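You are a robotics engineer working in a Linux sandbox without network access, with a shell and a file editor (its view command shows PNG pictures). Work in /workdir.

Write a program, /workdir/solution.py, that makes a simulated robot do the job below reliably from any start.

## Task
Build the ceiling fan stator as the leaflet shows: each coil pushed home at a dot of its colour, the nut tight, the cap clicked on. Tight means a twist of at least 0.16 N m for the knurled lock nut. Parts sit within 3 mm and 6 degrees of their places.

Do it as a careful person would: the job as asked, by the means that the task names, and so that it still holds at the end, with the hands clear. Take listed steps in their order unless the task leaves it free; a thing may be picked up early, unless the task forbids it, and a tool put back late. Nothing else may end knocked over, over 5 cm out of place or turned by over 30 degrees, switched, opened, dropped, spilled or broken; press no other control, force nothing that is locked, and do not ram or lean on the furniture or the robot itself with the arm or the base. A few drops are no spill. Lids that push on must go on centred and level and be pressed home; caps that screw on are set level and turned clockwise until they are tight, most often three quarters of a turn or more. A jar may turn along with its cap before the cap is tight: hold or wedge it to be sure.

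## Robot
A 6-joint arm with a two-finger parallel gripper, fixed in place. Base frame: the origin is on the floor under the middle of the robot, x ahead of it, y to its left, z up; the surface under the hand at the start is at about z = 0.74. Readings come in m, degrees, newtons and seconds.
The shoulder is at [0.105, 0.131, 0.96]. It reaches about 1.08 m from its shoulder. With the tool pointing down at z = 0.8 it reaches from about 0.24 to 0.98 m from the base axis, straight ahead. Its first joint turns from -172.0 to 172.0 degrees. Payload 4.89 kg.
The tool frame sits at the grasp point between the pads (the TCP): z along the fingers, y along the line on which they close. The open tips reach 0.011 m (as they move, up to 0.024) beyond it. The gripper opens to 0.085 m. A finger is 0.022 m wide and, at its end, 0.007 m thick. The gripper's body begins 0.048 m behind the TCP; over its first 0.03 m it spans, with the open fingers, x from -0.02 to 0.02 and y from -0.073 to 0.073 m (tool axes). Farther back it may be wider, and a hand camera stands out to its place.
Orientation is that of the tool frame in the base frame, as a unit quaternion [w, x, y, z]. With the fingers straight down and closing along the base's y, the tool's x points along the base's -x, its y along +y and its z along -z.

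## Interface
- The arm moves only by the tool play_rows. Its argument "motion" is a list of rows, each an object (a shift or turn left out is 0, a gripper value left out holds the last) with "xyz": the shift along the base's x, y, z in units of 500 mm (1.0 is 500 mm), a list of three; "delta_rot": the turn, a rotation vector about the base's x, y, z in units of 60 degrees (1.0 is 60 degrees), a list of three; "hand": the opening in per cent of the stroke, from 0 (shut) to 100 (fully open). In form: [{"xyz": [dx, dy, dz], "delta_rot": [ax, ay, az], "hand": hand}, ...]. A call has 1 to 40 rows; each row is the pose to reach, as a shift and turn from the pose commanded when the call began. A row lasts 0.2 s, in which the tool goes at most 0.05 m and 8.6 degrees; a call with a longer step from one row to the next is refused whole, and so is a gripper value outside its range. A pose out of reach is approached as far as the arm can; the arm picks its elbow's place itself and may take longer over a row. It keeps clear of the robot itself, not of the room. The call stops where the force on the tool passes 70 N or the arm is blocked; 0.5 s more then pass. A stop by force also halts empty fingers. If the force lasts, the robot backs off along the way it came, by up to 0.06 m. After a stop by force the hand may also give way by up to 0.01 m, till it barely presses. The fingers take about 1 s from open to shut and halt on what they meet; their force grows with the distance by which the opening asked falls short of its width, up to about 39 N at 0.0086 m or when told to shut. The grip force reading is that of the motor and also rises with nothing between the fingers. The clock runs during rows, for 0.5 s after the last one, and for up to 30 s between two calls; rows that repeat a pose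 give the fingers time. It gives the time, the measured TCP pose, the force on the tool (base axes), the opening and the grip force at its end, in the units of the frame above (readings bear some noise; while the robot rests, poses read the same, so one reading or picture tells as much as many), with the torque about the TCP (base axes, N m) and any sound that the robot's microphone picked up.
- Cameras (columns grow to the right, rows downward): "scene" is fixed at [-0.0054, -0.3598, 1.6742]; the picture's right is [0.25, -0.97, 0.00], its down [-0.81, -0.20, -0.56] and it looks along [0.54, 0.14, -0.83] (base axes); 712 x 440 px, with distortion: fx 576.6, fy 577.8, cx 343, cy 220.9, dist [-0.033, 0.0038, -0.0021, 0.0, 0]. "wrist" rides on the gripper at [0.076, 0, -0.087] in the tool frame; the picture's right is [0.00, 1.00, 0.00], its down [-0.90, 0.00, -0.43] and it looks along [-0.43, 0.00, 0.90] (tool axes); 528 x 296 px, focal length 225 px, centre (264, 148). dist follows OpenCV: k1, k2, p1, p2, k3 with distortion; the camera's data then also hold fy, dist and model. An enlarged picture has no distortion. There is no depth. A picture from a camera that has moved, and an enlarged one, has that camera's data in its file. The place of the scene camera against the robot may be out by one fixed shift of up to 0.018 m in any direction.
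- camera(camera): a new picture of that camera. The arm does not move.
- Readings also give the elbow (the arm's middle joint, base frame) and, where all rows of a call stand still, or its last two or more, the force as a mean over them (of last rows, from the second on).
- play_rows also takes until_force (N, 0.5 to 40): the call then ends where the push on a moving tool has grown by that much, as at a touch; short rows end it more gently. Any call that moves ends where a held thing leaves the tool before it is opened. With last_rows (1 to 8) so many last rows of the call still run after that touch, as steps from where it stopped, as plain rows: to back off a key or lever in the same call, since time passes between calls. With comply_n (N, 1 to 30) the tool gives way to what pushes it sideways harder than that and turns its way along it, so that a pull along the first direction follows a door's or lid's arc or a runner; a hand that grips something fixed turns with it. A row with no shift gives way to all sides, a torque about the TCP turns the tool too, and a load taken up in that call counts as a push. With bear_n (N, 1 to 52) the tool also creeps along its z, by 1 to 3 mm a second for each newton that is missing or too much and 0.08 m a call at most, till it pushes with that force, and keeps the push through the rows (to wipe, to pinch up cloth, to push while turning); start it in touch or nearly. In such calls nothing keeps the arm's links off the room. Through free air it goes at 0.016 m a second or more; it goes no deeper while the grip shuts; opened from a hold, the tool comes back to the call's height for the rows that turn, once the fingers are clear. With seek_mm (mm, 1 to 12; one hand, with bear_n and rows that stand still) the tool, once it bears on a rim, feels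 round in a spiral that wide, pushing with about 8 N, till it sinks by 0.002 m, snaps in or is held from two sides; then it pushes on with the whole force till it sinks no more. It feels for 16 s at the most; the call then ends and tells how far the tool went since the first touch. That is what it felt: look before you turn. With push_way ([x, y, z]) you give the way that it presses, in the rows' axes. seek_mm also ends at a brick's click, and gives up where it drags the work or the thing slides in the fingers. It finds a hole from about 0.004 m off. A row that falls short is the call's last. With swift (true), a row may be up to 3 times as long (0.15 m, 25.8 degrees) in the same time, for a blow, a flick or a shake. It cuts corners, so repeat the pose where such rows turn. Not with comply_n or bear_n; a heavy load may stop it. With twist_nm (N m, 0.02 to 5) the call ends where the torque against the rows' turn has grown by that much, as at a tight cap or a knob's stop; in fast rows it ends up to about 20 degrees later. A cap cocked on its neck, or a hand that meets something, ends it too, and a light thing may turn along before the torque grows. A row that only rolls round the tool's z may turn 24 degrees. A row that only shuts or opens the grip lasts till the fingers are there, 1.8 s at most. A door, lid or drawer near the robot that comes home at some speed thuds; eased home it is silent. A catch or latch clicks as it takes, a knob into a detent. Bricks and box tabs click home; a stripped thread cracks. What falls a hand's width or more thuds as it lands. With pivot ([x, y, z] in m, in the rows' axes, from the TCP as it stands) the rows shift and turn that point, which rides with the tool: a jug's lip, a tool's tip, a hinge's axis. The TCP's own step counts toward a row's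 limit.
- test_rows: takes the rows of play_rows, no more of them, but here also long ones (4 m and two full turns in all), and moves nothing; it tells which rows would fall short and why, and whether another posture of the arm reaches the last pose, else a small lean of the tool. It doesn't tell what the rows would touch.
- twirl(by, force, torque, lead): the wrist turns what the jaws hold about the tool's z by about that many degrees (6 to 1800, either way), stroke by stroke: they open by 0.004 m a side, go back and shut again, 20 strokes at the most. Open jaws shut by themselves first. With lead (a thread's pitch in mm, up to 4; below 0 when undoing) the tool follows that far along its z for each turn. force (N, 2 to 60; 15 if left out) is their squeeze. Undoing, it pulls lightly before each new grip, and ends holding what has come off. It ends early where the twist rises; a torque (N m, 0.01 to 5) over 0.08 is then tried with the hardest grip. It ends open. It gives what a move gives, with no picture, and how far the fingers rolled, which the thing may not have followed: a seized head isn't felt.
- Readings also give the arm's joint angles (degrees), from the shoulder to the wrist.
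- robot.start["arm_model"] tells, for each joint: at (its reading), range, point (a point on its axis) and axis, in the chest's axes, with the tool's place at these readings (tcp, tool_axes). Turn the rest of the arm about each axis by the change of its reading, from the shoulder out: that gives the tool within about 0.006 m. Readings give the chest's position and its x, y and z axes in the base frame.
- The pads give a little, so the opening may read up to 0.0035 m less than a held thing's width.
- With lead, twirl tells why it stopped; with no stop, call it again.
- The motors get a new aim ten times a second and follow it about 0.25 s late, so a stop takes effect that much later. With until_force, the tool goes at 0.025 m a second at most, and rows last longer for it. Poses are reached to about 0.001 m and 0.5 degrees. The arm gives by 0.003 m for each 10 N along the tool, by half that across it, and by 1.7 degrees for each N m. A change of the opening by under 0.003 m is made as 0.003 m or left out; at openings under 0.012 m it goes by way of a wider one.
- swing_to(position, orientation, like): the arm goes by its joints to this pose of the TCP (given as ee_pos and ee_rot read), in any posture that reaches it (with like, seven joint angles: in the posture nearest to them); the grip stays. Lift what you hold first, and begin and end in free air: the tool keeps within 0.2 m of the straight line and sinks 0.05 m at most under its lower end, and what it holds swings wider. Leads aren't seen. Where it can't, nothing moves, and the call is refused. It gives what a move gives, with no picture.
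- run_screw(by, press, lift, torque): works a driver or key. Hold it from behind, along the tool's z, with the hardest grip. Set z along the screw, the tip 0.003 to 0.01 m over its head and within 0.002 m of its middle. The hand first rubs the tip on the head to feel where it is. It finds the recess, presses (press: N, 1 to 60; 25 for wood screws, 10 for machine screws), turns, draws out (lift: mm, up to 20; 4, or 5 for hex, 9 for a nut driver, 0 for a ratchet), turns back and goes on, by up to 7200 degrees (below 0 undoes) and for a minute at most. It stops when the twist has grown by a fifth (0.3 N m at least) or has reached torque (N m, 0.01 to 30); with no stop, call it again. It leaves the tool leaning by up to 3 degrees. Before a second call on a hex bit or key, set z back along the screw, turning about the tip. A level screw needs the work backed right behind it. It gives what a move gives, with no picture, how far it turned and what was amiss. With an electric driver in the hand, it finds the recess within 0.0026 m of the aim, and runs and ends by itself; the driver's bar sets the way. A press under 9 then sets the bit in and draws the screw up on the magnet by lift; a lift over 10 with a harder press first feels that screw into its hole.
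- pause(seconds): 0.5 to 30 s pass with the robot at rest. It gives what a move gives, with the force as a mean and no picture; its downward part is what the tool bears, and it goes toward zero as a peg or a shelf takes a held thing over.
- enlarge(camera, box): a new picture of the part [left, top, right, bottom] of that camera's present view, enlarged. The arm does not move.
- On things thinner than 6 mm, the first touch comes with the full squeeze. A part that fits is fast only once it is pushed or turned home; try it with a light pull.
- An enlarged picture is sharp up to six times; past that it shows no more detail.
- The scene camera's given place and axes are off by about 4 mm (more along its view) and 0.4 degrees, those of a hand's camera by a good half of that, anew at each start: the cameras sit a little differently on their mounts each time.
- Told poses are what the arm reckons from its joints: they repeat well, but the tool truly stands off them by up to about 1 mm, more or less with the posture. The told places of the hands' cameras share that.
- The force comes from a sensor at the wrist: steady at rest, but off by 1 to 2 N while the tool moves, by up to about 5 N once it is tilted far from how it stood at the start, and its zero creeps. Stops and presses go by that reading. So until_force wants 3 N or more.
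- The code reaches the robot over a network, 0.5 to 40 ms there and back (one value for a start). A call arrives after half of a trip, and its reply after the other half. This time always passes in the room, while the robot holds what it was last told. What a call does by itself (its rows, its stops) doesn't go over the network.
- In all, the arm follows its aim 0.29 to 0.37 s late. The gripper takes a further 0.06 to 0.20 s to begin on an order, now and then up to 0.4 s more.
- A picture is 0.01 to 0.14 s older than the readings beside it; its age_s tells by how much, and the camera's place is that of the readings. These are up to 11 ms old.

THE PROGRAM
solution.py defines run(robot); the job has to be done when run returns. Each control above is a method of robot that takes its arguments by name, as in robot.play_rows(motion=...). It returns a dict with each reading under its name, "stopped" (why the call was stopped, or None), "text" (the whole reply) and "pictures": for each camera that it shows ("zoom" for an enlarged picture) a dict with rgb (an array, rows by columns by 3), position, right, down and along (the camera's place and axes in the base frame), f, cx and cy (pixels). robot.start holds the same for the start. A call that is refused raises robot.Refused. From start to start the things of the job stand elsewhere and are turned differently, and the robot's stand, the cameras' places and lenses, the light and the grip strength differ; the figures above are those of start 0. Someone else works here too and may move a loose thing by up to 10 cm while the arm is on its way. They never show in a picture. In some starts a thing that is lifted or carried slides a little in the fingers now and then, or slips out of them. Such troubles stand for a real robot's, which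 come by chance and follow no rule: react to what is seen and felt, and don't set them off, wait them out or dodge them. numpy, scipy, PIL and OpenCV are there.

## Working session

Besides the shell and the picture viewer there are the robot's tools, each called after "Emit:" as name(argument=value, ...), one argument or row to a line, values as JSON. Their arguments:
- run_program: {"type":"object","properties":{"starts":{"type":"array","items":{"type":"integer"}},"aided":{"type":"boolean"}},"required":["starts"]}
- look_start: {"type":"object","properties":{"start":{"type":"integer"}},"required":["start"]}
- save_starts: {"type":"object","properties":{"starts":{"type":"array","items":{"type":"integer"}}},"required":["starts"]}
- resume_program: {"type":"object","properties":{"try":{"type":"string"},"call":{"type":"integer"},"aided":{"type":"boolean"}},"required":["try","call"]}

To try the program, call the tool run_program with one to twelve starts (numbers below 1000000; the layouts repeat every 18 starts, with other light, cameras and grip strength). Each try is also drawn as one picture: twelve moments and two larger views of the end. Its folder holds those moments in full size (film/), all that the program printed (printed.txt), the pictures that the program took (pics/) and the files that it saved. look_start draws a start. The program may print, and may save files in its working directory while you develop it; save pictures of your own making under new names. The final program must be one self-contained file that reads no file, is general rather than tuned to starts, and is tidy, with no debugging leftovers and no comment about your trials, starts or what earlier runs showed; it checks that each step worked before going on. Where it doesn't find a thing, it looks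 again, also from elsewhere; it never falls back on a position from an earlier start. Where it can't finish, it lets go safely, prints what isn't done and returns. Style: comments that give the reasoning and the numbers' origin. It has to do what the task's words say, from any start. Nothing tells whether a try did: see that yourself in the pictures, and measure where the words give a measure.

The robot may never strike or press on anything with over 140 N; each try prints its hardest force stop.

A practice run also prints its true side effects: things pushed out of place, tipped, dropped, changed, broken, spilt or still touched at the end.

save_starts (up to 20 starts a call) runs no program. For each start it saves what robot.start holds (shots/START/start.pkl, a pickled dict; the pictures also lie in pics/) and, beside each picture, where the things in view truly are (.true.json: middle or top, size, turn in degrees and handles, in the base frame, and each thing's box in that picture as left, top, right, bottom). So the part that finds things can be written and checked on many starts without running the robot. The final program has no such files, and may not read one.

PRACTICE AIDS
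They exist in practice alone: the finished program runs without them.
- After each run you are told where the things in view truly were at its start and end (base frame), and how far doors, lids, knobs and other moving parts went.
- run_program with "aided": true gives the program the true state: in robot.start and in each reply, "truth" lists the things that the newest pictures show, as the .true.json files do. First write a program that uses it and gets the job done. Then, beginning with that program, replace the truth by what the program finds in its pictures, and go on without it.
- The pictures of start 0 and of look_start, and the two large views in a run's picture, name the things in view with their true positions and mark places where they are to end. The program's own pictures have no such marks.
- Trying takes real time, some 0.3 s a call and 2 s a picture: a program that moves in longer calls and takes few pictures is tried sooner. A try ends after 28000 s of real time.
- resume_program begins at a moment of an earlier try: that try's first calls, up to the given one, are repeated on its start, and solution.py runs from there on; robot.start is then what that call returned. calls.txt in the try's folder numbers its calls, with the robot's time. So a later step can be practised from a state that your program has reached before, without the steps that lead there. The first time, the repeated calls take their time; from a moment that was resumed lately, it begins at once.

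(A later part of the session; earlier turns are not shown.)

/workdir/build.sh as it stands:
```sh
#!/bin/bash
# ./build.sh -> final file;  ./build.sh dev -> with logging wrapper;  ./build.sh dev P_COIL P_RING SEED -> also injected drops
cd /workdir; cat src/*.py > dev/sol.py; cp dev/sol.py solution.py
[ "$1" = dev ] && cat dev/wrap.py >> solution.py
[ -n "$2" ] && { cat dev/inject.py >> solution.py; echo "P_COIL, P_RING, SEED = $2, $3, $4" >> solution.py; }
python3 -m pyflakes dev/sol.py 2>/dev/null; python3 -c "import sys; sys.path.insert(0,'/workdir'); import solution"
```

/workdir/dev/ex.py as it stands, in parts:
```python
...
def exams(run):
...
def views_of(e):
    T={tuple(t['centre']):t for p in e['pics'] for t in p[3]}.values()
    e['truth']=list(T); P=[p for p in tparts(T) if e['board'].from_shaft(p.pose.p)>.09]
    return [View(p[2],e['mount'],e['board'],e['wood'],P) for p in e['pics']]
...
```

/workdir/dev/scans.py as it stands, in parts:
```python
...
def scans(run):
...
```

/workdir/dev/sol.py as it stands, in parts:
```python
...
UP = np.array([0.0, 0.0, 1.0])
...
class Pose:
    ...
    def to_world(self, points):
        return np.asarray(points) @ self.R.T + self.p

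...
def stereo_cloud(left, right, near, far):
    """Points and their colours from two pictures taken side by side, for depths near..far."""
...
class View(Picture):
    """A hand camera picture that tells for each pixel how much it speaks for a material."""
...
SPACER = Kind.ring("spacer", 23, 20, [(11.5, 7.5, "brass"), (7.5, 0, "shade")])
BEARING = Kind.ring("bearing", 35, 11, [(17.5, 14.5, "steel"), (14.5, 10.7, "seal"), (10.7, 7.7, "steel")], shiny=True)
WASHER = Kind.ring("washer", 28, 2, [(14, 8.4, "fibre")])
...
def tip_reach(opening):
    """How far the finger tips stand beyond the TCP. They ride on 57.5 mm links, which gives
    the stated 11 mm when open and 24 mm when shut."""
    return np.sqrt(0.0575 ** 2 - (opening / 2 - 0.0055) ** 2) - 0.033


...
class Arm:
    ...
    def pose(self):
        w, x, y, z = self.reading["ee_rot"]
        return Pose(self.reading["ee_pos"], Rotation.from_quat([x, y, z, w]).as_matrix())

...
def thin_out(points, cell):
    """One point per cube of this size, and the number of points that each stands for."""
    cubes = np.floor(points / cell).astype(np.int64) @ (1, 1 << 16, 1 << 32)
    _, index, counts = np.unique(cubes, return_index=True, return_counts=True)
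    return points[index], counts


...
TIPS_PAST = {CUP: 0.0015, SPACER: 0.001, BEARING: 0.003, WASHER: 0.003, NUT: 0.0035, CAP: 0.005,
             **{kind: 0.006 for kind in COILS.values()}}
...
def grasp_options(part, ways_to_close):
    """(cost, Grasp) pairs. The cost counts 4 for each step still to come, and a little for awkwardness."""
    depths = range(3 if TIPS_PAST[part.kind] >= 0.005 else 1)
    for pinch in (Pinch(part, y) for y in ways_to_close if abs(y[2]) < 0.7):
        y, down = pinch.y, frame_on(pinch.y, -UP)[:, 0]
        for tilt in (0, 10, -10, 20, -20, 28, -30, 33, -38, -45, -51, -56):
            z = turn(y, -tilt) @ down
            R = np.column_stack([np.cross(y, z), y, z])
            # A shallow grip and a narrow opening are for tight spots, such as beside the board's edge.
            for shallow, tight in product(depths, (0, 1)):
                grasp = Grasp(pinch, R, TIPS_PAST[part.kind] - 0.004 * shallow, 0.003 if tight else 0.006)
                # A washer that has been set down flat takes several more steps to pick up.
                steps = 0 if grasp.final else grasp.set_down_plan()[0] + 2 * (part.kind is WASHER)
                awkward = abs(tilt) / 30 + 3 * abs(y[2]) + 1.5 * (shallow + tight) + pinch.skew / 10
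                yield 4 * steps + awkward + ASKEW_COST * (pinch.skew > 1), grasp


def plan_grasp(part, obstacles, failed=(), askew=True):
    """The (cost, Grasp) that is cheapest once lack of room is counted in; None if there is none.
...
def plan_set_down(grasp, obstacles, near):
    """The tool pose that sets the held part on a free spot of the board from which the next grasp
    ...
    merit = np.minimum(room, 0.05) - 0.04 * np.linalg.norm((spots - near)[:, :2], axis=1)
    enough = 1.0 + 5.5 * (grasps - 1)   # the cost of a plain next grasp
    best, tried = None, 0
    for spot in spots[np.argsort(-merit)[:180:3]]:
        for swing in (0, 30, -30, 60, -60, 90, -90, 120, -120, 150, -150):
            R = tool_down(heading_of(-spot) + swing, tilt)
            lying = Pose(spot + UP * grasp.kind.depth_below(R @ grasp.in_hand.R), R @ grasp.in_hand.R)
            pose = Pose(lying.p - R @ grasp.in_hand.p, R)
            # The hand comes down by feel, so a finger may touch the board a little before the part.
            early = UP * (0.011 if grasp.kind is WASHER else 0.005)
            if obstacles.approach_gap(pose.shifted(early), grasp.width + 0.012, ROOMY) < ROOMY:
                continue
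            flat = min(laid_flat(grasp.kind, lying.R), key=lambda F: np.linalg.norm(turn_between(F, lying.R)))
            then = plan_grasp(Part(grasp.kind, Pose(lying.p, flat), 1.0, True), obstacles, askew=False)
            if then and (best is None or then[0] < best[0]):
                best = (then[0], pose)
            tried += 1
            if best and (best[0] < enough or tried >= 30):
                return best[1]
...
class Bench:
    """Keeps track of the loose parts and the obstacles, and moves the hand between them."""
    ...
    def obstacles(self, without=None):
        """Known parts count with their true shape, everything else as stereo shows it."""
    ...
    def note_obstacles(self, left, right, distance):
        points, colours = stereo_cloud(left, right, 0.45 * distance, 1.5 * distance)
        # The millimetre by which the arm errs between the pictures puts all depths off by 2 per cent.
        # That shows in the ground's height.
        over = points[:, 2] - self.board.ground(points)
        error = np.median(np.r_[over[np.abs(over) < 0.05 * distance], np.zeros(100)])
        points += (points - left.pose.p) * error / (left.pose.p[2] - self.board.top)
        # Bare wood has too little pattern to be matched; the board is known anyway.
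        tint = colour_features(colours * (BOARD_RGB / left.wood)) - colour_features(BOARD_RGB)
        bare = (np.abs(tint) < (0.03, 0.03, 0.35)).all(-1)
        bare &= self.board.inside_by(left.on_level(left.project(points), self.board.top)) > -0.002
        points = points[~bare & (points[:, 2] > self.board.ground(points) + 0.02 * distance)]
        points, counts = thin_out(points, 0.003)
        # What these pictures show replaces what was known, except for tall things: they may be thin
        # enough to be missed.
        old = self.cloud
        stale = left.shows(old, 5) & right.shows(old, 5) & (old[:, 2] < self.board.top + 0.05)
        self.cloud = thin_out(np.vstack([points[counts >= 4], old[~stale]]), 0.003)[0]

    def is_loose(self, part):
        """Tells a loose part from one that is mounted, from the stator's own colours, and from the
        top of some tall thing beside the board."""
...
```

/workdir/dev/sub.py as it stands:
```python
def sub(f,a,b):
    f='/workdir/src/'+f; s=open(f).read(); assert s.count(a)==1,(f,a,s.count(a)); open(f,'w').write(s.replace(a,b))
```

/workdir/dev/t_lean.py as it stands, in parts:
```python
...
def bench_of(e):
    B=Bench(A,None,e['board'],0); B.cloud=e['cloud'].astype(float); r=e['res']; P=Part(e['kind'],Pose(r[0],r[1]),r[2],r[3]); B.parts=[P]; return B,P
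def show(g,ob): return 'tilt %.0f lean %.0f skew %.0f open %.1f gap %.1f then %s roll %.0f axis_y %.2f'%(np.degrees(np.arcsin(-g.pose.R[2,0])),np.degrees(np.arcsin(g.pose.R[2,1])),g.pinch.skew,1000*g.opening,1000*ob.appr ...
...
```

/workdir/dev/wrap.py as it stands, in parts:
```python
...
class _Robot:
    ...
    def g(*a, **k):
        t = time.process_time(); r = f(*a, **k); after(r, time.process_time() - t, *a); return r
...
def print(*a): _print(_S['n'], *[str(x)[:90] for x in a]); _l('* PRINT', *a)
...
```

View /tmp/b.png

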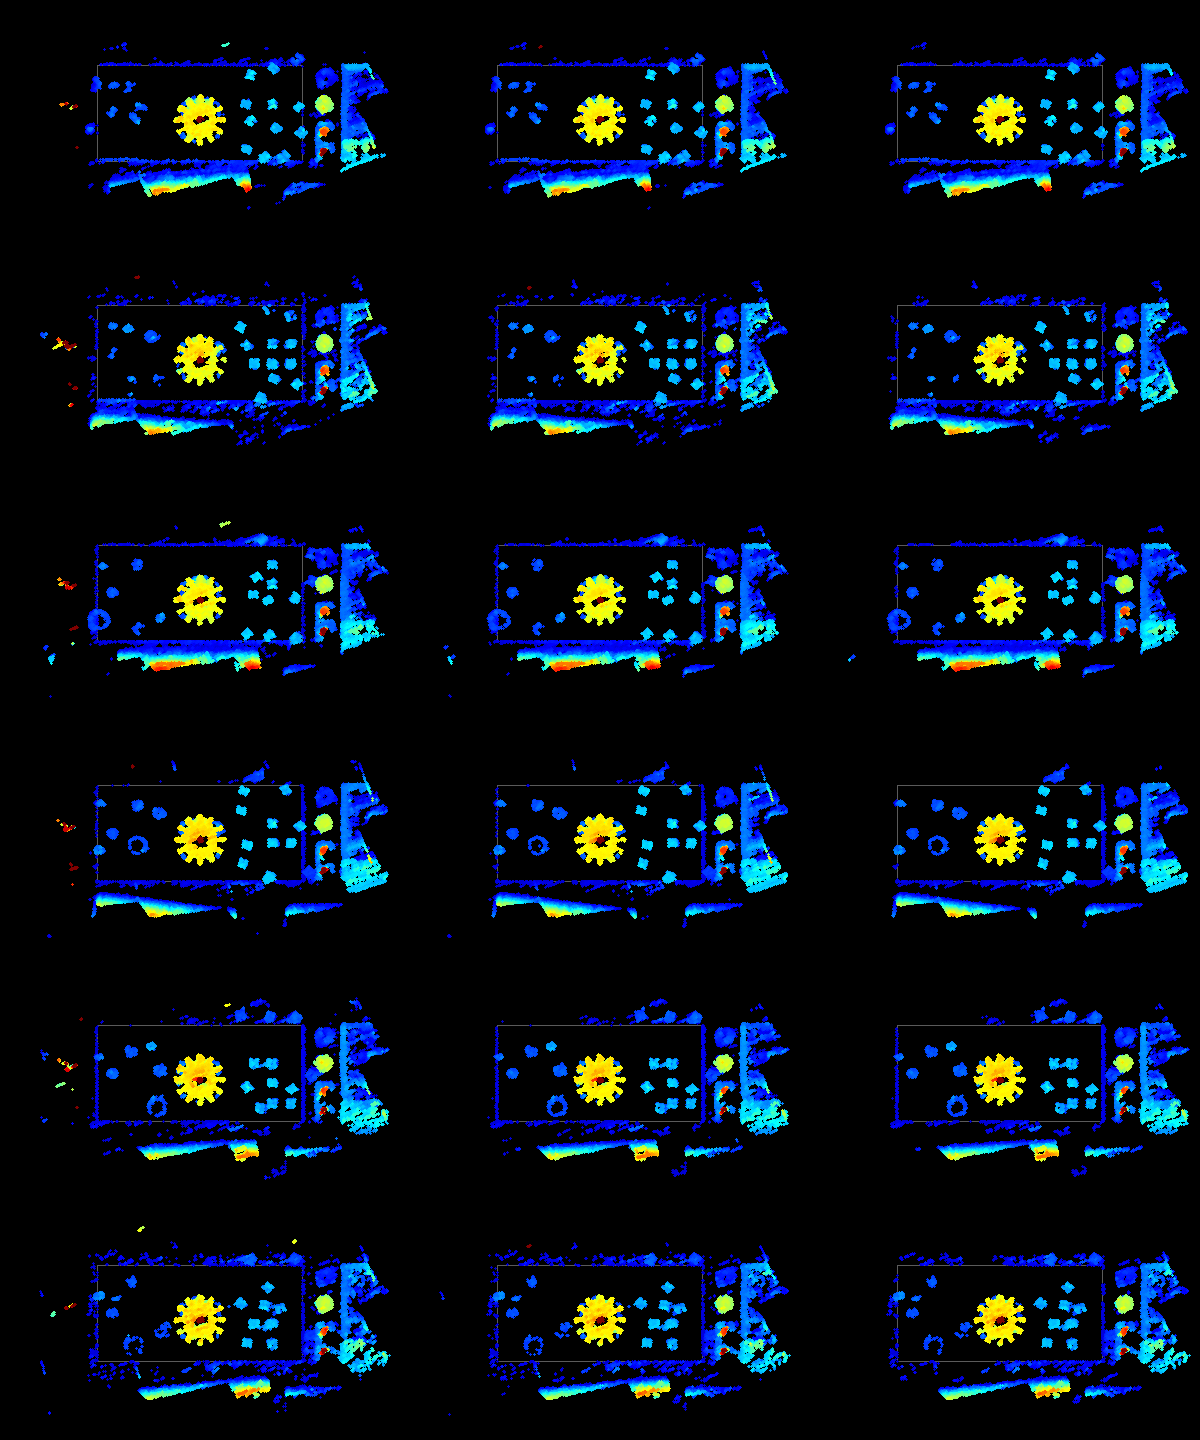

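```bash
cd /workdir; export OMP_NUM_THREADS=1; cp -r src /tmp/src_033; python3 - <<'E'
import sys; sys.path.insert(0,'dev')
from sub import sub
sub('70_bench.py','''        points, colours = stereo_cloud(left, right, 0.45 * distance, 1.5 * distance)
''','''        # The depths reach down to the floor, which would else be mismatched as things in the air.
        points, colours = stereo_cloud(left, right, 0.45 * distance, 1.6)
''')
sub('70_bench.py','''        self.cloud = thin_out(np.vstack([points[counts >= 4], old[~stale]]), 0.003)[0]
''','''        cloud = thin_out(np.vstack([points[counts >= 4], old[~stale]]), 0.003)[0]
        # Even a thin rod has ten points within 15 mm; smaller specks are mismatches.
        self.cloud = cloud[cKDTree(cloud).query(cloud, k=[9])[0][:, 0] < 0.015]
''')
sub('60_plan.py','''    depths = range(3 if TIPS_PAST[part.kind] >= 0.005 else 1)
''','''    depths = range(3 if TIPS_PAST[part.kind] >= 0.005 else 1)
    per_skew = 2.0 if part.kind.half[2] < part.kind.half[0] / 2 else 0.1   # a flat ring flips away rather than turn
''')
sub('60_plan.py','+ pinch.skew / 10','+ per_skew * pinch.skew')
sub('60_plan.py','''            # The hand comes down by feel, so a finger may touch the board a little before the part.
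            early = UP * (0.011 if grasp.kind is WASHER else 0.005)
''','''            # The hand comes down by feel, so the finger tips may touch the board a little before the part.
            tips = pose.to_world([(x, 0, tip_reach(grasp.width)) for x in (-0.011, 0.011)])
            early = UP * max(0.005, board.top + 0.0025 - tips[:, 2].min())
''')
E
./build.sh; awk 'length>120' dev/sol.py
cat > /tmp/l2.py <<'E'
import sys; sys.path.insert(0,'/workdir/dev')
from t_lean import *
from scans import scans
for run in ('033_start124','030_start70','031_start70'):
  S,board,mount,wood,sv=scans(run)
  B=Bench(A,None,board,0)
  for pair in S:
    if pair[0][1]<=sv: V=[View(p[2],mount,board,wood,[]) for p in pair]; B.note_obstacles(*sorted(V,key=lambda v:v.pose.p@V[0].pose.R[:,0]),.35)
  for e in [e for e in exams(run) if e['kind'] in (BEARING,SPACER) and e['res']][:5]:
    V=views_of(e); B.note_obstacles(*sorted(V[:2],key=lambda v:v.pose.p@V[0].pose.R[:,0]),.26)
    P=bench_of(e)[1]; B.parts=[P]; ob=B.obstacles(without=P); c,g=plan_grasp(P,ob); print(run,e['n'],P.kind.name,'%.1f'%c,show(g,ob), g.final or plan_set_down(g,ob,g.pose.p) is not None)
E
python3 /tmp/l2.py; python3 dev/t_lean.py
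```

```text
033_start124 571 spacer 5.7 tilt 33 lean 0 skew 0 open 35.0 gap 5.9 then [  1. -57.] roll -127 axis_y 0.00 True
033_start124 591 spacer 5.2 tilt 33 lean -0 skew 0 open 35.0 gap 8.5 then [  1. -57.] roll -17 axis_y -0.00 True
033_start124 610 spacer 0.0 tilt -0 lean -0 skew 0 open 35.0 gap 12.0 then [1. 0.] roll -7 axis_y -0.00 True
033_start124 637 bearing 5.5 tilt -0 lean 17 skew 0 open 47.0 gap 4.1 then [ 1. 31.] roll 35 axis_y -0.00 True
033_start124 662 bearing 5.0 tilt 0 lean 16 skew 0 open 47.0 gap 4.9 then [ 1. 30.] roll 35 axis_y 0.00 True
030_start70 88 spacer 9.1 tilt -0 lean -0 skew 0 open 35.0 gap 3.8 then [2. 0.] roll 72 axis_y -0.00 True
030_start70 108 spacer 0.0 tilt -0 lean -0 skew 0 open 35.0 gap 12.0 then [1. 0.] roll -7 axis_y 0.00 True
030_start70 135 bearing 6.5 tilt -10 lean -17 skew 0 open 47.0 gap 3.7 then [ 1. 22.] roll 88 axis_y -0.00 True
030_start70 155 bearing 0.0 tilt 0 lean -0 skew 0 open 47.0 gap 7.1 then [1. 0.] roll -6 axis_y 0.00 True
031_start70 83 spacer 9.3 tilt -0 lean -0 skew 0 open 35.0 gap 3.6 then [2. 0.] roll 73 axis_y 0.00 True
031_start70 103 spacer 5.2 tilt 33 lean -0 skew 0 open 35.0 gap 8.5 then [  1. -57.] roll -16 axis_y 0.00 True
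031_start70 121 spacer 0.0 tilt -0 lean 0 skew 0 open 35.0 gap 12.0 then [ 1. -0.] roll -7 axis_y 0.00 True
031_start70 148 bearing 6.8 tilt -0 lean 24 skew 0 open 47.0 gap 3.4 then [  1. -27.] roll -77 axis_y 0.00 True
031_start70 168 bearing 0.0 tilt -0 lean 0 skew 0 open 47.0 gap 7.1 then [1. 0.] roll -6 axis_y 0.00 True
033_start124 637 BEST 13.3 tilt -19 lean 17 skew 0 open 47.0 gap 1.2 then [  1. -51.] roll -79 axis_y 0.00 True
033_start124 662 BEST 10.1 tilt -19 lean 16 skew 0 open 47.0 gap 2.1 then [  1. -50.] roll -78 axis_y 0.00 True
031_start70 148 BEST 7.5 tilt -10 lean -17 skew 0 open 47.0 gap 3.2 then [  1. -42.] roll -138 axis_y 0.00 True
030_start70 135 BEST 11.2 tilt -0 lean 0 skew 0 open 47.0 gap 1.4 then [  1. -36.] roll -112 axis_y -0.00 True
```

```bash
cd /workdir; python3 -c "
import numpy as np; from scipy.spatial import cKDTree
c=np.zeros((0,3)); print(c[cKDTree(c).query(c,k=[9])[0][:,0]<.015].shape)"; rm -f runs/02[789]_*/rec.pkl runs/032_*/rec.pkl; df -h /workdir | tail -1; ./build.sh dev
```

```text
(0, 3)
/dev/vda        252G  4.2G   77G   6% /
```

Emit:
run_program(
  starts=[130,133,134,135,138,139,140,141,142,160,178,196],
  aided=false,
)

```text
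start 130: the program ran to its end; ended at 1508 s after 740 calls; force stops 0; side effects: none; picture: runs/034_start130/film.png
truly, at the start (base frame, m): red coil middle [0.778, -0.315, 0.766], turned 62.0 degrees; red coil middle [0.799, -0.276, 0.766], turned -45.0 degrees; yellow coil middle [0.795, -0.194, 0.766], turned -135.0 degrees; yellow coil middle [0.718, -0.272, 0.766], turned -135.0 degrees; blue coil middle [0.676, -0.007, 0.751], turned -60.0 degrees; blue coil middle [0.776, -0.153, 0.766], turned 61.0 degrees; red coil middle [0.632, -0.112, 0.766], turned -152.0 degrees; red coil middle [0.757, -0.233, 0.766], turned -135.0 degrees; yellow coil middle [0.675, -0.23, 0.766], turned -45.0 degrees; yellow coil middle [0.714, -0.204, 0.766], turned 150.0 degrees; blue coil middle [0.864, -0.269, 0.766], turned -39.0 degrees; blue coil middle [0.603, -0.189, 0.766], turned 134.0 degrees; joint cup middle [0.522, -0.512, 0.757], turned -135.0 degrees; shaft spacer middle [0.437, -0.59, 0.762], turned 102.0 degrees; shaft bearing middle [0.468, -0.41, 0.757], turned 41.0 degrees; fibre washer middle [0.392, -0.555, 0.763], turned -135.0 degrees
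truly, at the end (base frame, m): red coil middle [0.578, -0.439, 0.809], turned -105.0 degrees; red coil middle [0.61, -0.326, 0.809], turned -105.0 degrees; yellow coil middle [0.636, -0.425, 0.809], turned 135.0 degrees; yellow coil middle [0.58, -0.325, 0.809], turned 105.0 degrees; blue coil middle [0.652, -0.368, 0.809], turned 15.0 degrees; blue coil middle [0.651, -0.398, 0.809], turned 165.0 degrees; red coil middle [0.552, -0.424, 0.809], turned -135.0 degrees; red coil middle [0.636, -0.341, 0.809], turned 44.0 degrees; yellow coil middle [0.553, -0.34, 0.809], turned -45.0 degrees; yellow coil middle [0.609, -0.439, 0.809], turned -75.0 degrees; blue coil middle [0.537, -0.398, 0.809], turned 15.0 degrees; blue coil middle [0.537, -0.366, 0.809], turned 165.0 degrees; joint cup middle [0.594, -0.382, 0.821], turned -106.0 degrees; shaft spacer middle [0.594, -0.382, 0.829], turned 129.0 degrees; shaft bearing middle [0.595, -0.382, 0.844], turned 6.0 degrees; knurled lock nut middle [0.594, -0.382, 0.858], turned 6.0 degrees
52 Trying again: the fingers did not close on the red coil
95 Trying again: the coil has slid too far in the fingers
234 Trying again: the part slipped out of the fingers
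355 Trying again: the coil has slid too far in the fingers
453 Trying again: the coil has slid too far in the fingers
737 The stator is built.

start 133: the program ran to its end; ended at 1439 s after 668 calls; force stops 0; side effects: none; picture: runs/034_start133/film.png
truly, at the start (base frame, m): red coil middle [0.889, -0.306, 0.766], turned -112.0 degrees; red coil middle [0.905, -0.241, 0.766], turned -45.0 degrees; yellow coil middle [0.961, -0.134, 0.751], turned -47.0 degrees; yellow coil middle [0.789, -0.243, 0.766], turned -45.0 degrees; blue coil middle [0.854, -0.069, 0.766], turned 121.0 degrees; blue coil middle [0.859, -0.117, 0.766], turned -45.0 degrees; red coil middle [0.776, -0.145, 0.766], turned -132.0 degrees; red coil middle [0.863, -0.198, 0.766], turned -135.0 degrees; yellow coil middle [0.781, -0.195, 0.766], turned -45.0 degrees; yellow coil middle [0.82, -0.156, 0.766], turned -45.0 degrees; blue coil middle [0.95, -0.257, 0.766], turned -95.0 degrees; blue coil middle [0.706, -0.13, 0.766], turned -140.0 degrees; joint cup middle [0.665, -0.48, 0.757], turned -130.0 degrees; shaft spacer middle [0.609, -0.518, 0.762], turned -111.0 degrees; shaft bearing middle [0.588, -0.439, 0.757], turned 161.0 degrees; fibre washer middle [0.498, -0.52, 0.763], turned -135.0 degrees
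truly, at the end (base frame, m): red coil middle [0.742, -0.305, 0.809], turned -135.0 degrees; red coil middle [0.684, -0.404, 0.809], turned 75.0 degrees; yellow coil middle [0.742, -0.389, 0.809], turned -45.0 degrees; yellow coil middle [0.659, -0.305, 0.809], turned -45.0 degrees; blue coil middle [0.757, -0.332, 0.809], turned 15.0 degrees; blue coil middle [0.757, -0.363, 0.809], turned 165.0 degrees; red coil middle [0.716, -0.29, 0.809], turned 75.0 degrees; red coil middle [0.658, -0.389, 0.809], turned -135.0 degrees; yellow coil middle [0.685, -0.29, 0.809], turned -75.0 degrees; yellow coil middle [0.715, -0.404, 0.809], turned 105.0 degrees; blue coil middle [0.643, -0.362, 0.809], turned 15.0 degrees; blue coil middle [0.643, -0.331, 0.809], turned 165.0 degrees; joint cup middle [0.7, -0.347, 0.821], turned -94.0 degrees; shaft spacer middle [0.7, -0.347, 0.829], turned -90.0 degrees; shaft bearing middle [0.7, -0.347, 0.844], turned -146.0 degrees; knurled lock nut middle [0.7, -0.347, 0.858], turned -115.0 degrees
665 The stator is built.

start 134: the program ran to its end; ended at 1380 s after 652 calls; force stops 0; side effects: none; picture: runs/034_start134/film.png
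truly, at the start (base frame, m): red coil middle [0.76, -0.173, 0.766], turned -45.0 degrees; red coil middle [0.799, -0.135, 0.766], turned -45.0 degrees; yellow coil middle [0.8, -0.072, 0.766], turned -85.0 degrees; yellow coil middle [0.718, -0.131, 0.766], turned -135.0 degrees; blue coil middle [0.707, 0.014, 0.766], turned -91.0 degrees; blue coil middle [0.801, 0.031, 0.751], turned 144.0 degrees; red coil middle [0.669, -0.028, 0.766], turned 19.0 degrees; red coil middle [0.765, -0.105, 0.766], turned -117.0 degrees; yellow coil middle [0.675, -0.089, 0.766], turned -45.0 degrees; yellow coil middle [0.742, -0.05, 0.766], turned 150.0 degrees; blue coil middle [0.838, -0.096, 0.766], turned -45.0 degrees; blue coil middle [0.605, 0.041, 0.751], turned 5.0 degrees; joint cup middle [0.546, -0.376, 0.757], turned -52.0 degrees; shaft spacer middle [0.389, -0.47, 0.762], turned -163.0 degrees; shaft bearing middle [0.467, -0.279, 0.757], turned 96.0 degrees; fibre washer middle [0.392, -0.414, 0.763], turned -135.0 degrees
truly, at the end (base frame, m): red coil middle [0.636, -0.199, 0.809], turned -135.0 degrees; red coil middle [0.578, -0.298, 0.809], turned 75.0 degrees; yellow coil middle [0.636, -0.283, 0.809], turned -45.0 degrees; yellow coil middle [0.58, -0.184, 0.809], turned 105.0 degrees; blue coil middle [0.538, -0.225, 0.809], turned -15.0 degrees; blue coil middle [0.652, -0.226, 0.809], turned -165.0 degrees; red coil middle [0.553, -0.282, 0.809], turned 45.0 degrees; red coil middle [0.61, -0.184, 0.809], turned 75.0 degrees; yellow coil middle [0.553, -0.198, 0.809], turned -45.0 degrees; yellow coil middle [0.609, -0.298, 0.809], turned -75.0 degrees; blue coil middle [0.537, -0.255, 0.809], turned 15.0 degrees; blue coil middle [0.651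, -0.256, 0.809], turned -15.0 degrees; joint cup middle [0.595, -0.241, 0.821], turned -30.0 degrees; shaft spacer middle [0.595, -0.241, 0.829], turned -123.0 degrees; shaft bearing middle [0.595, -0.241, 0.844], turned 72.0 degrees; knurled lock nut middle [0.594, -0.241, 0.858], turned 6.0 degrees
649 The stator is built.

start 135: the program ran to its end; ended at 1840 s after 857 calls; force stops 0; side effects: none; picture: runs/034_start135/film.png
truly, at the start (base frame, m): red coil middle [0.834, -0.202, 0.766], turned 119.0 degrees; red coil middle [0.898, -0.167, 0.766], turned 53.0 degrees; yellow coil middle [0.875, -0.055, 0.766], turned -81.0 degrees; yellow coil middle [0.781, -0.157, 0.766], turned 59.0 degrees; blue coil middle [0.753, 0.104, 0.754], turned 59.0 degrees; blue coil middle [0.791, 0.0, 0.766], turned -159.0 degrees; red coil middle [0.693, 0.045, 0.754], turned -1.0 degrees; red coil middle [0.827, -0.092, 0.766], turned -135.0 degrees; yellow coil middle [0.729, -0.06, 0.766], turned 102.0 degrees; yellow coil middle [0.785, -0.049, 0.766], turned -45.0 degrees; blue coil middle [0.938, -0.121, 0.766], turned 42.0 degrees; blue coil middle [0.657, 0.022, 0.754], turned 44.0 degrees; joint cup middle [0.515, -0.508, 0.757], turned -72.0 degrees; shaft spacer middle [0.605, -0.363, 0.762], turned 78.0 degrees; shaft bearing middle [0.597, -0.447, 0.757], turned 168.0 degrees; fibre washer middle [0.463, -0.414, 0.763], turned -135.0 degrees
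truly, at the end (base frame, m): red coil middle [0.707, -0.199, 0.809], turned 45.0 degrees; red coil middle [0.624, -0.282, 0.809], turned 45.0 degrees; yellow coil middle [0.68, -0.298, 0.809], turned 105.0 degrees; yellow coil middle [0.65, -0.184, 0.809], turned -75.0 degrees; blue coil middle [0.722, -0.225, 0.809], turned 15.0 degrees; blue coil middle [0.608, -0.225, 0.809], turned 165.0 degrees; red coil middle [0.65, -0.298, 0.809], turned -105.0 degrees; red coil middle [0.681, -0.184, 0.809], turned 75.0 degrees; yellow coil middle [0.624, -0.199, 0.809], turned 135.0 degrees; yellow coil middle [0.707, -0.283, 0.809], turned -45.0 degrees; blue coil middle [0.608, -0.256, 0.809], turned 15.0 degrees; blue coil middle [0.722, -0.256, 0.809], turned 165.0 degrees; joint cup middle [0.666, -0.241, 0.821], turned -46.0 degrees; shaft spacer middle [0.665, -0.241, 0.829], turned 124.0 degrees; shaft bearing middle [0.665, -0.241, 0.844], turned -170.0 degrees; knurled lock nut middle [0.665, -0.241, 0.859], turned -114.0 degrees
235 Trying again: the part slipped out of the fingers
472 Trying again: the part slipped out of the fingers
724 Trying again: the part slipped out of the fingers
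854 The stator is built.

start 138: the program ran to its end; ended at 1491 s after 683 calls; force stops 0; side effects: none; picture: runs/034_start138/film.png
truly, at the start (base frame, m): red coil middle [0.865, -0.232, 0.766], turned -89.0 degrees; red coil middle [0.922, -0.19, 0.766], turned -142.0 degrees; yellow coil middle [0.885, -0.08, 0.766], turned -10.0 degrees; yellow coil middle [0.824, -0.166, 0.766], turned -135.0 degrees; blue coil middle [0.765, -0.002, 0.766], turned -122.0 degrees; blue coil middle [0.844, -0.054, 0.766], turned -136.0 degrees; red coil middle [0.778, -0.043, 0.766], turned -135.0 degrees; red coil middle [0.863, -0.127, 0.766], turned -135.0 degrees; yellow coil middle [0.781, -0.124, 0.766], turned -45.0 degrees; yellow coil middle [0.82, -0.085, 0.766], turned -45.0 degrees; blue coil middle [0.944, -0.131, 0.766], turned -45.0 degrees; blue coil middle [0.694, 0.005, 0.751], turned -124.0 degrees; joint cup middle [0.643, -0.393, 0.757], turned -55.0 degrees; shaft spacer middle [0.551, -0.47, 0.762], turned -120.0 degrees; shaft bearing middle [0.527, -0.528, 0.757], turned -149.0 degrees; fibre washer middle [0.498, -0.449, 0.763], turned -135.0 degrees
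truly, at the end (base frame, m): red coil middle [0.742, -0.234, 0.809], turned -135.0 degrees; red coil middle [0.659, -0.318, 0.809], turned -135.0 degrees; yellow coil middle [0.742, -0.318, 0.809], turned -45.0 degrees; yellow coil middle [0.686, -0.219, 0.809], turned 105.0 degrees; blue coil middle [0.643, -0.291, 0.809], turned -165.0 degrees; blue coil middle [0.643, -0.26, 0.809], turned 165.0 degrees; red coil middle [0.685, -0.333, 0.809], turned 75.0 degrees; red coil middle [0.716, -0.219, 0.809], turned 75.0 degrees; yellow coil middle [0.659, -0.234, 0.809], turned -45.0 degrees; yellow coil middle [0.715, -0.333, 0.809], turned 105.0 degrees; blue coil middle [0.757, -0.292, 0.809], turned 165.0 degrees; blue coil middle [0.757, -0.261, 0.809], turned -165.0 degrees; joint cup middle [0.7, -0.276, 0.821], turned -13.0 degrees; shaft spacer middle [0.7, -0.276, 0.829], turned -103.0 degrees; shaft bearing middle [0.701, -0.276, 0.844], turned -78.0 degrees; knurled lock nut middle [0.7, -0.276, 0.859], turned -178.0 degrees
224 Trying again: a finger met something on its way down
680 The stator is built.

start 139: the program ran to its end; ended at 1579 s after 752 calls; force stops 0; side effects: none; picture: runs/034_start139/film.png
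truly, at the start (base frame, m): red coil middle [0.797, -0.237, 0.766], turned 84.0 degrees; red coil middle [0.836, -0.19, 0.766], turned 56.0 degrees; yellow coil middle [0.831, -0.089, 0.766], turned -135.0 degrees; yellow coil middle [0.707, -0.176, 0.766], turned 6.0 degrees; blue coil middle [0.744, 0.02, 0.766], turned 35.0 degrees; blue coil middle [0.804, 0.032, 0.751], turned 128.0 degrees; red coil middle [0.643, -0.002, 0.754], turned -138.0 degrees; red coil middle [0.792, -0.127, 0.766], turned -135.0 degrees; yellow coil middle [0.694, -0.13, 0.766], turned 52.0 degrees; yellow coil middle [0.763, -0.072, 0.766], turned 99.0 degrees; blue coil middle [0.873, -0.051, 0.751], turned 40.0 degrees; blue coil middle [0.612, -0.082, 0.766], turned 168.0 degrees; joint cup middle [0.592, -0.439, 0.757], turned -66.0 degrees; shaft spacer middle [0.481, -0.365, 0.762], turned -25.0 degrees; shaft bearing middle [0.495, -0.308, 0.757], turned 160.0 degrees; fibre washer middle [0.428, -0.449, 0.763], turned -135.0 degrees
truly, at the end (base frame, m): red coil middle [0.671, -0.234, 0.809], turned 45.0 degrees; red coil middle [0.588, -0.318, 0.809], turned 45.0 degrees; yellow coil middle [0.671, -0.318, 0.809], turned 135.0 degrees; yellow coil middle [0.589, -0.234, 0.809], turned 135.0 degrees; blue coil middle [0.573, -0.261, 0.809], turned -15.0 degrees; blue coil middle [0.687, -0.261, 0.809], turned -165.0 degrees; red coil middle [0.614, -0.333, 0.809], turned -105.0 degrees; red coil middle [0.646, -0.219, 0.809], turned 75.0 degrees; yellow coil middle [0.615, -0.219, 0.809], turned -75.0 degrees; yellow coil middle [0.644, -0.333, 0.809], turned -75.0 degrees; blue coil middle [0.687, -0.292, 0.809], turned -15.0 degrees; blue coil middle [0.573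, -0.291, 0.809], turned 15.0 degrees; joint cup middle [0.63, -0.276, 0.821], turned -59.0 degrees; shaft spacer middle [0.63, -0.276, 0.829], turned -3.0 degrees; shaft bearing middle [0.63, -0.276, 0.844], turned 128.0 degrees; knurled lock nut middle [0.63, -0.276, 0.858], turned -110.0 degrees
301 Trying again: the fingers did not close on the blue coil
749 The stator is built.

start 140: the program ran to its end; ended at 1734 s after 860 calls; force stops 0; side effects: none; picture: runs/034_start140/film.png
truly, at the start (base frame, m): red coil middle [0.777, -0.247, 0.766], turned 161.0 degrees; red coil middle [0.799, -0.205, 0.766], turned -45.0 degrees; yellow coil middle [0.811, -0.1, 0.766], turned 128.0 degrees; yellow coil middle [0.716, -0.185, 0.766], turned 40.0 degrees; blue coil middle [0.726, 0.04, 0.751], turned -74.0 degrees; blue coil middle [0.753, -0.081, 0.766], turned -45.0 degrees; red coil middle [0.66, -0.028, 0.766], turned 13.0 degrees; red coil middle [0.767, -0.137, 0.766], turned -90.0 degrees; yellow coil middle [0.65, -0.151, 0.766], turned 77.0 degrees; yellow coil middle [0.714, -0.12, 0.766], turned -45.0 degrees; blue coil middle [0.845, -0.13, 0.766], turned -70.0 degrees; blue coil middle [0.622, -0.102, 0.766], turned -98.0 degrees; joint cup middle [0.558, -0.459, 0.757], turned -144.0 degrees; shaft spacer middle [0.388, -0.418, 0.762], turned 169.0 degrees; shaft bearing middle [0.499, -0.378, 0.757], turned 116.0 degrees; fibre washer middle [0.392, -0.484, 0.763], turned -135.0 degrees
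truly, at the end (base frame, m): red coil middle [0.636, -0.27, 0.809], turned 45.0 degrees; red coil middle [0.61, -0.255, 0.809], turned -105.0 degrees; yellow coil middle [0.609, -0.369, 0.809], turned -75.0 degrees; yellow coil middle [0.636, -0.354, 0.809], turned -45.0 degrees; blue coil middle [0.651, -0.297, 0.809], turned 15.0 degrees; blue coil middle [0.537, -0.296, 0.809], turned -15.0 degrees; red coil middle [0.578, -0.368, 0.809], turned 75.0 degrees; red coil middle [0.552, -0.353, 0.809], turned 45.0 degrees; yellow coil middle [0.58, -0.254, 0.809], turned 105.0 degrees; yellow coil middle [0.553, -0.269, 0.809], turned -45.0 degrees; blue coil middle [0.537, -0.326, 0.809], turned 15.0 degrees; blue coil middle [0.651, -0.327, 0.809], turned 165.0 degrees; joint cup middle [0.595, -0.311, 0.821], turned -127.0 degrees; shaft spacer middle [0.595, -0.311, 0.829], turned -173.0 degrees; shaft bearing middle [0.594, -0.312, 0.844], turned -168.0 degrees; knurled lock nut middle [0.594, -0.311, 0.859], turned -38.0 degrees
107 Trying again: the coil has slid too far in the fingers
224 Trying again: the part slipped out of the fingers
391 Trying again: the part slipped out of the fingers
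479 Trying again: the part slipped out of the fingers
549 Trying again: the part slipped out of the fingers
857 The stator is built.

start 141: the program ran to its end; ended at 1439 s after 685 calls; force stops 0; side effects: none; picture: runs/034_start141/film.png
truly, at the start (base frame, m): red coil middle [0.911, -0.276, 0.766], turned -34.0 degrees; red coil middle [0.944, -0.234, 0.766], turned 118.0 degrees; yellow coil middle [0.955, -0.125, 0.766], turned 126.0 degrees; yellow coil middle [0.859, -0.202, 0.766], turned -135.0 degrees; blue coil middle [0.848, 0.003, 0.766], turned 179.0 degrees; blue coil middle [0.931, -0.07, 0.766], turned -78.0 degrees; red coil middle [0.735, -0.03, 0.751], turned -124.0 degrees; red coil middle [0.899, -0.176, 0.766], turned 136.0 degrees; yellow coil middle [0.798, -0.161, 0.766], turned 138.0 degrees; yellow coil middle [0.885, -0.101, 0.766], turned 141.0 degrees; blue coil middle [0.996, -0.183, 0.766], turned 121.0 degrees; blue coil middle [0.706, -0.086, 0.754], turned -72.0 degrees; joint cup middle [0.631, -0.463, 0.757], turned 40.0 degrees; shaft spacer middle [0.485, -0.472, 0.762], turned 119.0 degrees; shaft bearing middle [0.592, -0.39, 0.757], turned 56.0 degrees; fibre washer middle [0.534, -0.484, 0.763], turned -135.0 degrees
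truly, at the end (base frame, m): red coil middle [0.777, -0.27, 0.809], turned -135.0 degrees; red coil middle [0.693, -0.352, 0.809], turned -135.0 degrees; yellow coil middle [0.777, -0.354, 0.809], turned 135.0 degrees; yellow coil middle [0.694, -0.269, 0.809], turned 135.0 degrees; blue coil middle [0.792, -0.327, 0.809], turned -15.0 degrees; blue coil middle [0.678, -0.326, 0.809], turned 15.0 degrees; red coil middle [0.72, -0.368, 0.809], turned -105.0 degrees; red coil middle [0.752, -0.254, 0.809], turned 75.0 degrees; yellow coil middle [0.721, -0.254, 0.809], turned 105.0 degrees; yellow coil middle [0.75, -0.368, 0.809], turned -75.0 degrees; blue coil middle [0.679, -0.295, 0.809], turned 165.0 degrees; blue coil middle [0.793, -0.296, 0.809], turned 15.0 degrees; joint cup middle [0.736, -0.312, 0.821], turned 50.0 degrees; shaft spacer middle [0.736, -0.311, 0.829], turned 143.0 degrees; shaft bearing middle [0.736, -0.311, 0.844], turned 68.0 degrees; knurled lock nut middle [0.736, -0.311, 0.859], turned -116.0 degrees
682 The stator is built.

start 142: the program ran to its end; ended at 1441 s after 672 calls; force stops 0; side effects: none; picture: runs/034_start142/film.png
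truly, at the start (base frame, m): red coil middle [0.826, -0.2, 0.766], turned 36.0 degrees; red coil middle [0.879, -0.176, 0.766], turned -97.0 degrees; yellow coil middle [0.905, -0.048, 0.766], turned 1.0 degrees; yellow coil middle [0.772, -0.132, 0.766], turned -78.0 degrees; blue coil middle [0.738, 0.097, 0.754], turned -87.0 degrees; blue coil middle [0.846, 0.001, 0.766], turned -89.0 degrees; red coil middle [0.709, 0.03, 0.766], turned 9.0 degrees; red coil middle [0.844, -0.091, 0.766], turned -168.0 degrees; yellow coil middle [0.727, -0.105, 0.766], turned 28.0 degrees; yellow coil middle [0.785, -0.05, 0.766], turned -45.0 degrees; blue coil middle [0.919, -0.132, 0.766], turned -3.0 degrees; blue coil middle [0.675, -0.033, 0.766], turned 114.0 degrees; joint cup middle [0.522, -0.358, 0.757], turned 79.0 degrees; shaft spacer middle [0.452, -0.497, 0.751], turned 134.0 degrees; shaft bearing middle [0.366, -0.388, 0.755], turned 17.0 degrees; fibre washer middle [0.463, -0.414, 0.763], turned -135.0 degrees
truly, at the end (base frame, m): red coil middle [0.707, -0.199, 0.809], turned -135.0 degrees; red coil middle [0.681, -0.184, 0.809], turned -105.0 degrees; yellow coil middle [0.706, -0.283, 0.809], turned -45.0 degrees; yellow coil middle [0.624, -0.199, 0.809], turned -45.0 degrees; blue coil middle [0.722, -0.226, 0.809], turned 15.0 degrees; blue coil middle [0.722, -0.257, 0.809], turned 165.0 degrees; red coil middle [0.649, -0.298, 0.809], turned 75.0 degrees; red coil middle [0.623, -0.283, 0.809], turned -135.0 degrees; yellow coil middle [0.65, -0.184, 0.809], turned -75.0 degrees; yellow coil middle [0.68, -0.298, 0.809], turned 105.0 degrees; blue coil middle [0.608, -0.256, 0.809], turned 15.0 degrees; blue coil middle [0.608, -0.225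, 0.809], turned 165.0 degrees; joint cup middle [0.665, -0.241, 0.821], turned 91.0 degrees; shaft spacer middle [0.665, -0.241, 0.829], turned -11.0 degrees; shaft bearing middle [0.665, -0.241, 0.844], turned 104.0 degrees; knurled lock nut middle [0.665, -0.241, 0.859], turned 23.0 degrees
669 The stator is built.

start 160: the program ran to its end; ended at 1548 s after 735 calls; force stops 0; side effects: none; picture: runs/034_start160/film.png
truly, at the start (base frame, m): red coil middle [0.826, -0.2, 0.766], turned 36.0 degrees; red coil middle [0.879, -0.176, 0.766], turned -97.0 degrees; yellow coil middle [0.905, -0.048, 0.766], turned 1.0 degrees; yellow coil middle [0.772, -0.132, 0.766], turned -78.0 degrees; blue coil middle [0.738, 0.097, 0.754], turned -87.0 degrees; blue coil middle [0.846, 0.001, 0.766], turned -89.0 degrees; red coil middle [0.709, 0.03, 0.766], turned 9.0 degrees; red coil middle [0.844, -0.091, 0.766], turned -168.0 degrees; yellow coil middle [0.727, -0.105, 0.766], turned 28.0 degrees; yellow coil middle [0.785, -0.05, 0.766], turned -45.0 degrees; blue coil middle [0.919, -0.132, 0.766], turned -3.0 degrees; blue coil middle [0.675, -0.033, 0.766], turned 114.0 degrees; joint cup middle [0.522, -0.358, 0.757], turned 79.0 degrees; shaft spacer middle [0.452, -0.497, 0.751], turned 134.0 degrees; shaft bearing middle [0.366, -0.388, 0.755], turned 17.0 degrees; fibre washer middle [0.463, -0.414, 0.763], turned -135.0 degrees
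truly, at the end (base frame, m): red coil middle [0.707, -0.199, 0.809], turned -135.0 degrees; red coil middle [0.681, -0.184, 0.809], turned -105.0 degrees; yellow coil middle [0.706, -0.283, 0.809], turned -45.0 degrees; yellow coil middle [0.624, -0.199, 0.809], turned -45.0 degrees; blue coil middle [0.722, -0.226, 0.809], turned 15.0 degrees; blue coil middle [0.722, -0.257, 0.809], turned 165.0 degrees; red coil middle [0.649, -0.298, 0.809], turned 75.0 degrees; red coil middle [0.623, -0.283, 0.809], turned -135.0 degrees; yellow coil middle [0.65, -0.184, 0.809], turned -75.0 degrees; yellow coil middle [0.68, -0.298, 0.809], turned 105.0 degrees; blue coil middle [0.608, -0.256, 0.809], turned 15.0 degrees; blue coil middle [0.608, -0.225, 0.809], turned 165.0 degrees; joint cup middle [0.665, -0.241, 0.821], turned 91.0 degrees; shaft spacer middle [0.665, -0.241, 0.829], turned -145.0 degrees; shaft bearing middle [0.665, -0.241, 0.844], turned 104.0 degrees; knurled lock nut middle [0.665, -0.241, 0.858], turned -14.0 degrees
325 Trying again: the part slipped out of the fingers
732 The stator is built.

start 178: the program ran to its end; ended at 1509 s after 703 calls; force stops 0; side effects: none; picture: runs/034_start178/film.png
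truly, at the start (base frame, m): red coil middle [0.826, -0.2, 0.766], turned 36.0 degrees; red coil middle [0.879, -0.176, 0.766], turned -97.0 degrees; yellow coil middle [0.905, -0.048, 0.766], turned 1.0 degrees; yellow coil middle [0.772, -0.132, 0.766], turned -78.0 degrees; blue coil middle [0.738, 0.097, 0.754], turned -87.0 degrees; blue coil middle [0.846, 0.001, 0.766], turned -89.0 degrees; red coil middle [0.709, 0.03, 0.766], turned 9.0 degrees; red coil middle [0.844, -0.091, 0.766], turned -168.0 degrees; yellow coil middle [0.727, -0.105, 0.766], turned 28.0 degrees; yellow coil middle [0.785, -0.05, 0.766], turned -45.0 degrees; blue coil middle [0.919, -0.132, 0.766], turned -3.0 degrees; blue coil middle [0.675, -0.033, 0.766], turned 114.0 degrees; joint cup middle [0.522, -0.358, 0.757], turned 79.0 degrees; shaft spacer middle [0.452, -0.497, 0.751], turned 134.0 degrees; shaft bearing middle [0.366, -0.388, 0.755], turned 17.0 degrees; fibre washer middle [0.463, -0.414, 0.763], turned -135.0 degrees
truly, at the end (base frame, m): red coil middle [0.706, -0.199, 0.809], turned -135.0 degrees; red coil middle [0.681, -0.184, 0.809], turned -105.0 degrees; yellow coil middle [0.706, -0.282, 0.809], turned -45.0 degrees; yellow coil middle [0.623, -0.198, 0.809], turned -45.0 degrees; blue coil middle [0.722, -0.225, 0.809], turned 15.0 degrees; blue coil middle [0.722, -0.256, 0.809], turned 165.0 degrees; red coil middle [0.649, -0.297, 0.809], turned 75.0 degrees; red coil middle [0.623, -0.282, 0.809], turned 45.0 degrees; yellow coil middle [0.65, -0.183, 0.809], turned -75.0 degrees; yellow coil middle [0.679, -0.298, 0.809], turned 105.0 degrees; blue coil middle [0.608, -0.255, 0.809], turned 15.0 degrees; blue coil middle [0.608, -0.225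, 0.809], turned 165.0 degrees; joint cup middle [0.665, -0.241, 0.821], turned 91.0 degrees; shaft spacer middle [0.665, -0.241, 0.829], turned -145.0 degrees; shaft bearing middle [0.665, -0.241, 0.844], turned 103.0 degrees; knurled lock nut middle [0.665, -0.24, 0.858], turned -29.0 degrees
700 The stator is built.

start 196: the program ran to its end; ended at 1545 s after 741 calls; force stops 0; side effects: none; picture: runs/034_start196/film.png
truly, at the start (base frame, m): red coil middle [0.826, -0.2, 0.766], turned 36.0 degrees; red coil middle [0.879, -0.176, 0.766], turned -97.0 degrees; yellow coil middle [0.905, -0.048, 0.766], turned 1.0 degrees; yellow coil middle [0.772, -0.132, 0.766], turned -78.0 degrees; blue coil middle [0.738, 0.097, 0.754], turned -87.0 degrees; blue coil middle [0.846, 0.001, 0.766], turned -89.0 degrees; red coil middle [0.709, 0.03, 0.766], turned 9.0 degrees; red coil middle [0.844, -0.091, 0.766], turned -168.0 degrees; yellow coil middle [0.727, -0.105, 0.766], turned 28.0 degrees; yellow coil middle [0.785, -0.05, 0.766], turned -45.0 degrees; blue coil middle [0.919, -0.132, 0.766], turned -3.0 degrees; blue coil middle [0.675, -0.033, 0.766], turned 114.0 degrees; joint cup middle [0.522, -0.358, 0.757], turned 79.0 degrees; shaft spacer middle [0.452, -0.497, 0.751], turned 134.0 degrees; shaft bearing middle [0.366, -0.388, 0.755], turned 17.0 degrees; fibre washer middle [0.463, -0.414, 0.763], turned -135.0 degrees
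truly, at the end (base frame, m): red coil middle [0.707, -0.199, 0.809], turned -135.0 degrees; red coil middle [0.681, -0.184, 0.809], turned -105.0 degrees; yellow coil middle [0.68, -0.298, 0.809], turned 105.0 degrees; yellow coil middle [0.706, -0.283, 0.809], turned -45.0 degrees; blue coil middle [0.722, -0.226, 0.809], turned 15.0 degrees; blue coil middle [0.722, -0.257, 0.809], turned 165.0 degrees; red coil middle [0.649, -0.298, 0.809], turned 75.0 degrees; red coil middle [0.623, -0.283, 0.809], turned -135.0 degrees; yellow coil middle [0.65, -0.184, 0.809], turned -75.0 degrees; yellow coil middle [0.624, -0.199, 0.809], turned -45.0 degrees; blue coil middle [0.608, -0.256, 0.809], turned 15.0 degrees; blue coil middle [0.608, -0.225, 0.809], turned 165.0 degrees; joint cup middle [0.665, -0.241, 0.821], turned 91.0 degrees; shaft spacer middle [0.665, -0.241, 0.829], turned -14.0 degrees; shaft bearing middle [0.665, -0.241, 0.844], turned 90.0 degrees; knurled lock nut middle [0.665, -0.241, 0.858], turned -30.0 degrees
181 Trying again: the fingers did not close on the yellow coil
554 Trying again: the part slipped out of the fingers
579 Trying again: the part slipped out of the fingers
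738 The stator is built.
```

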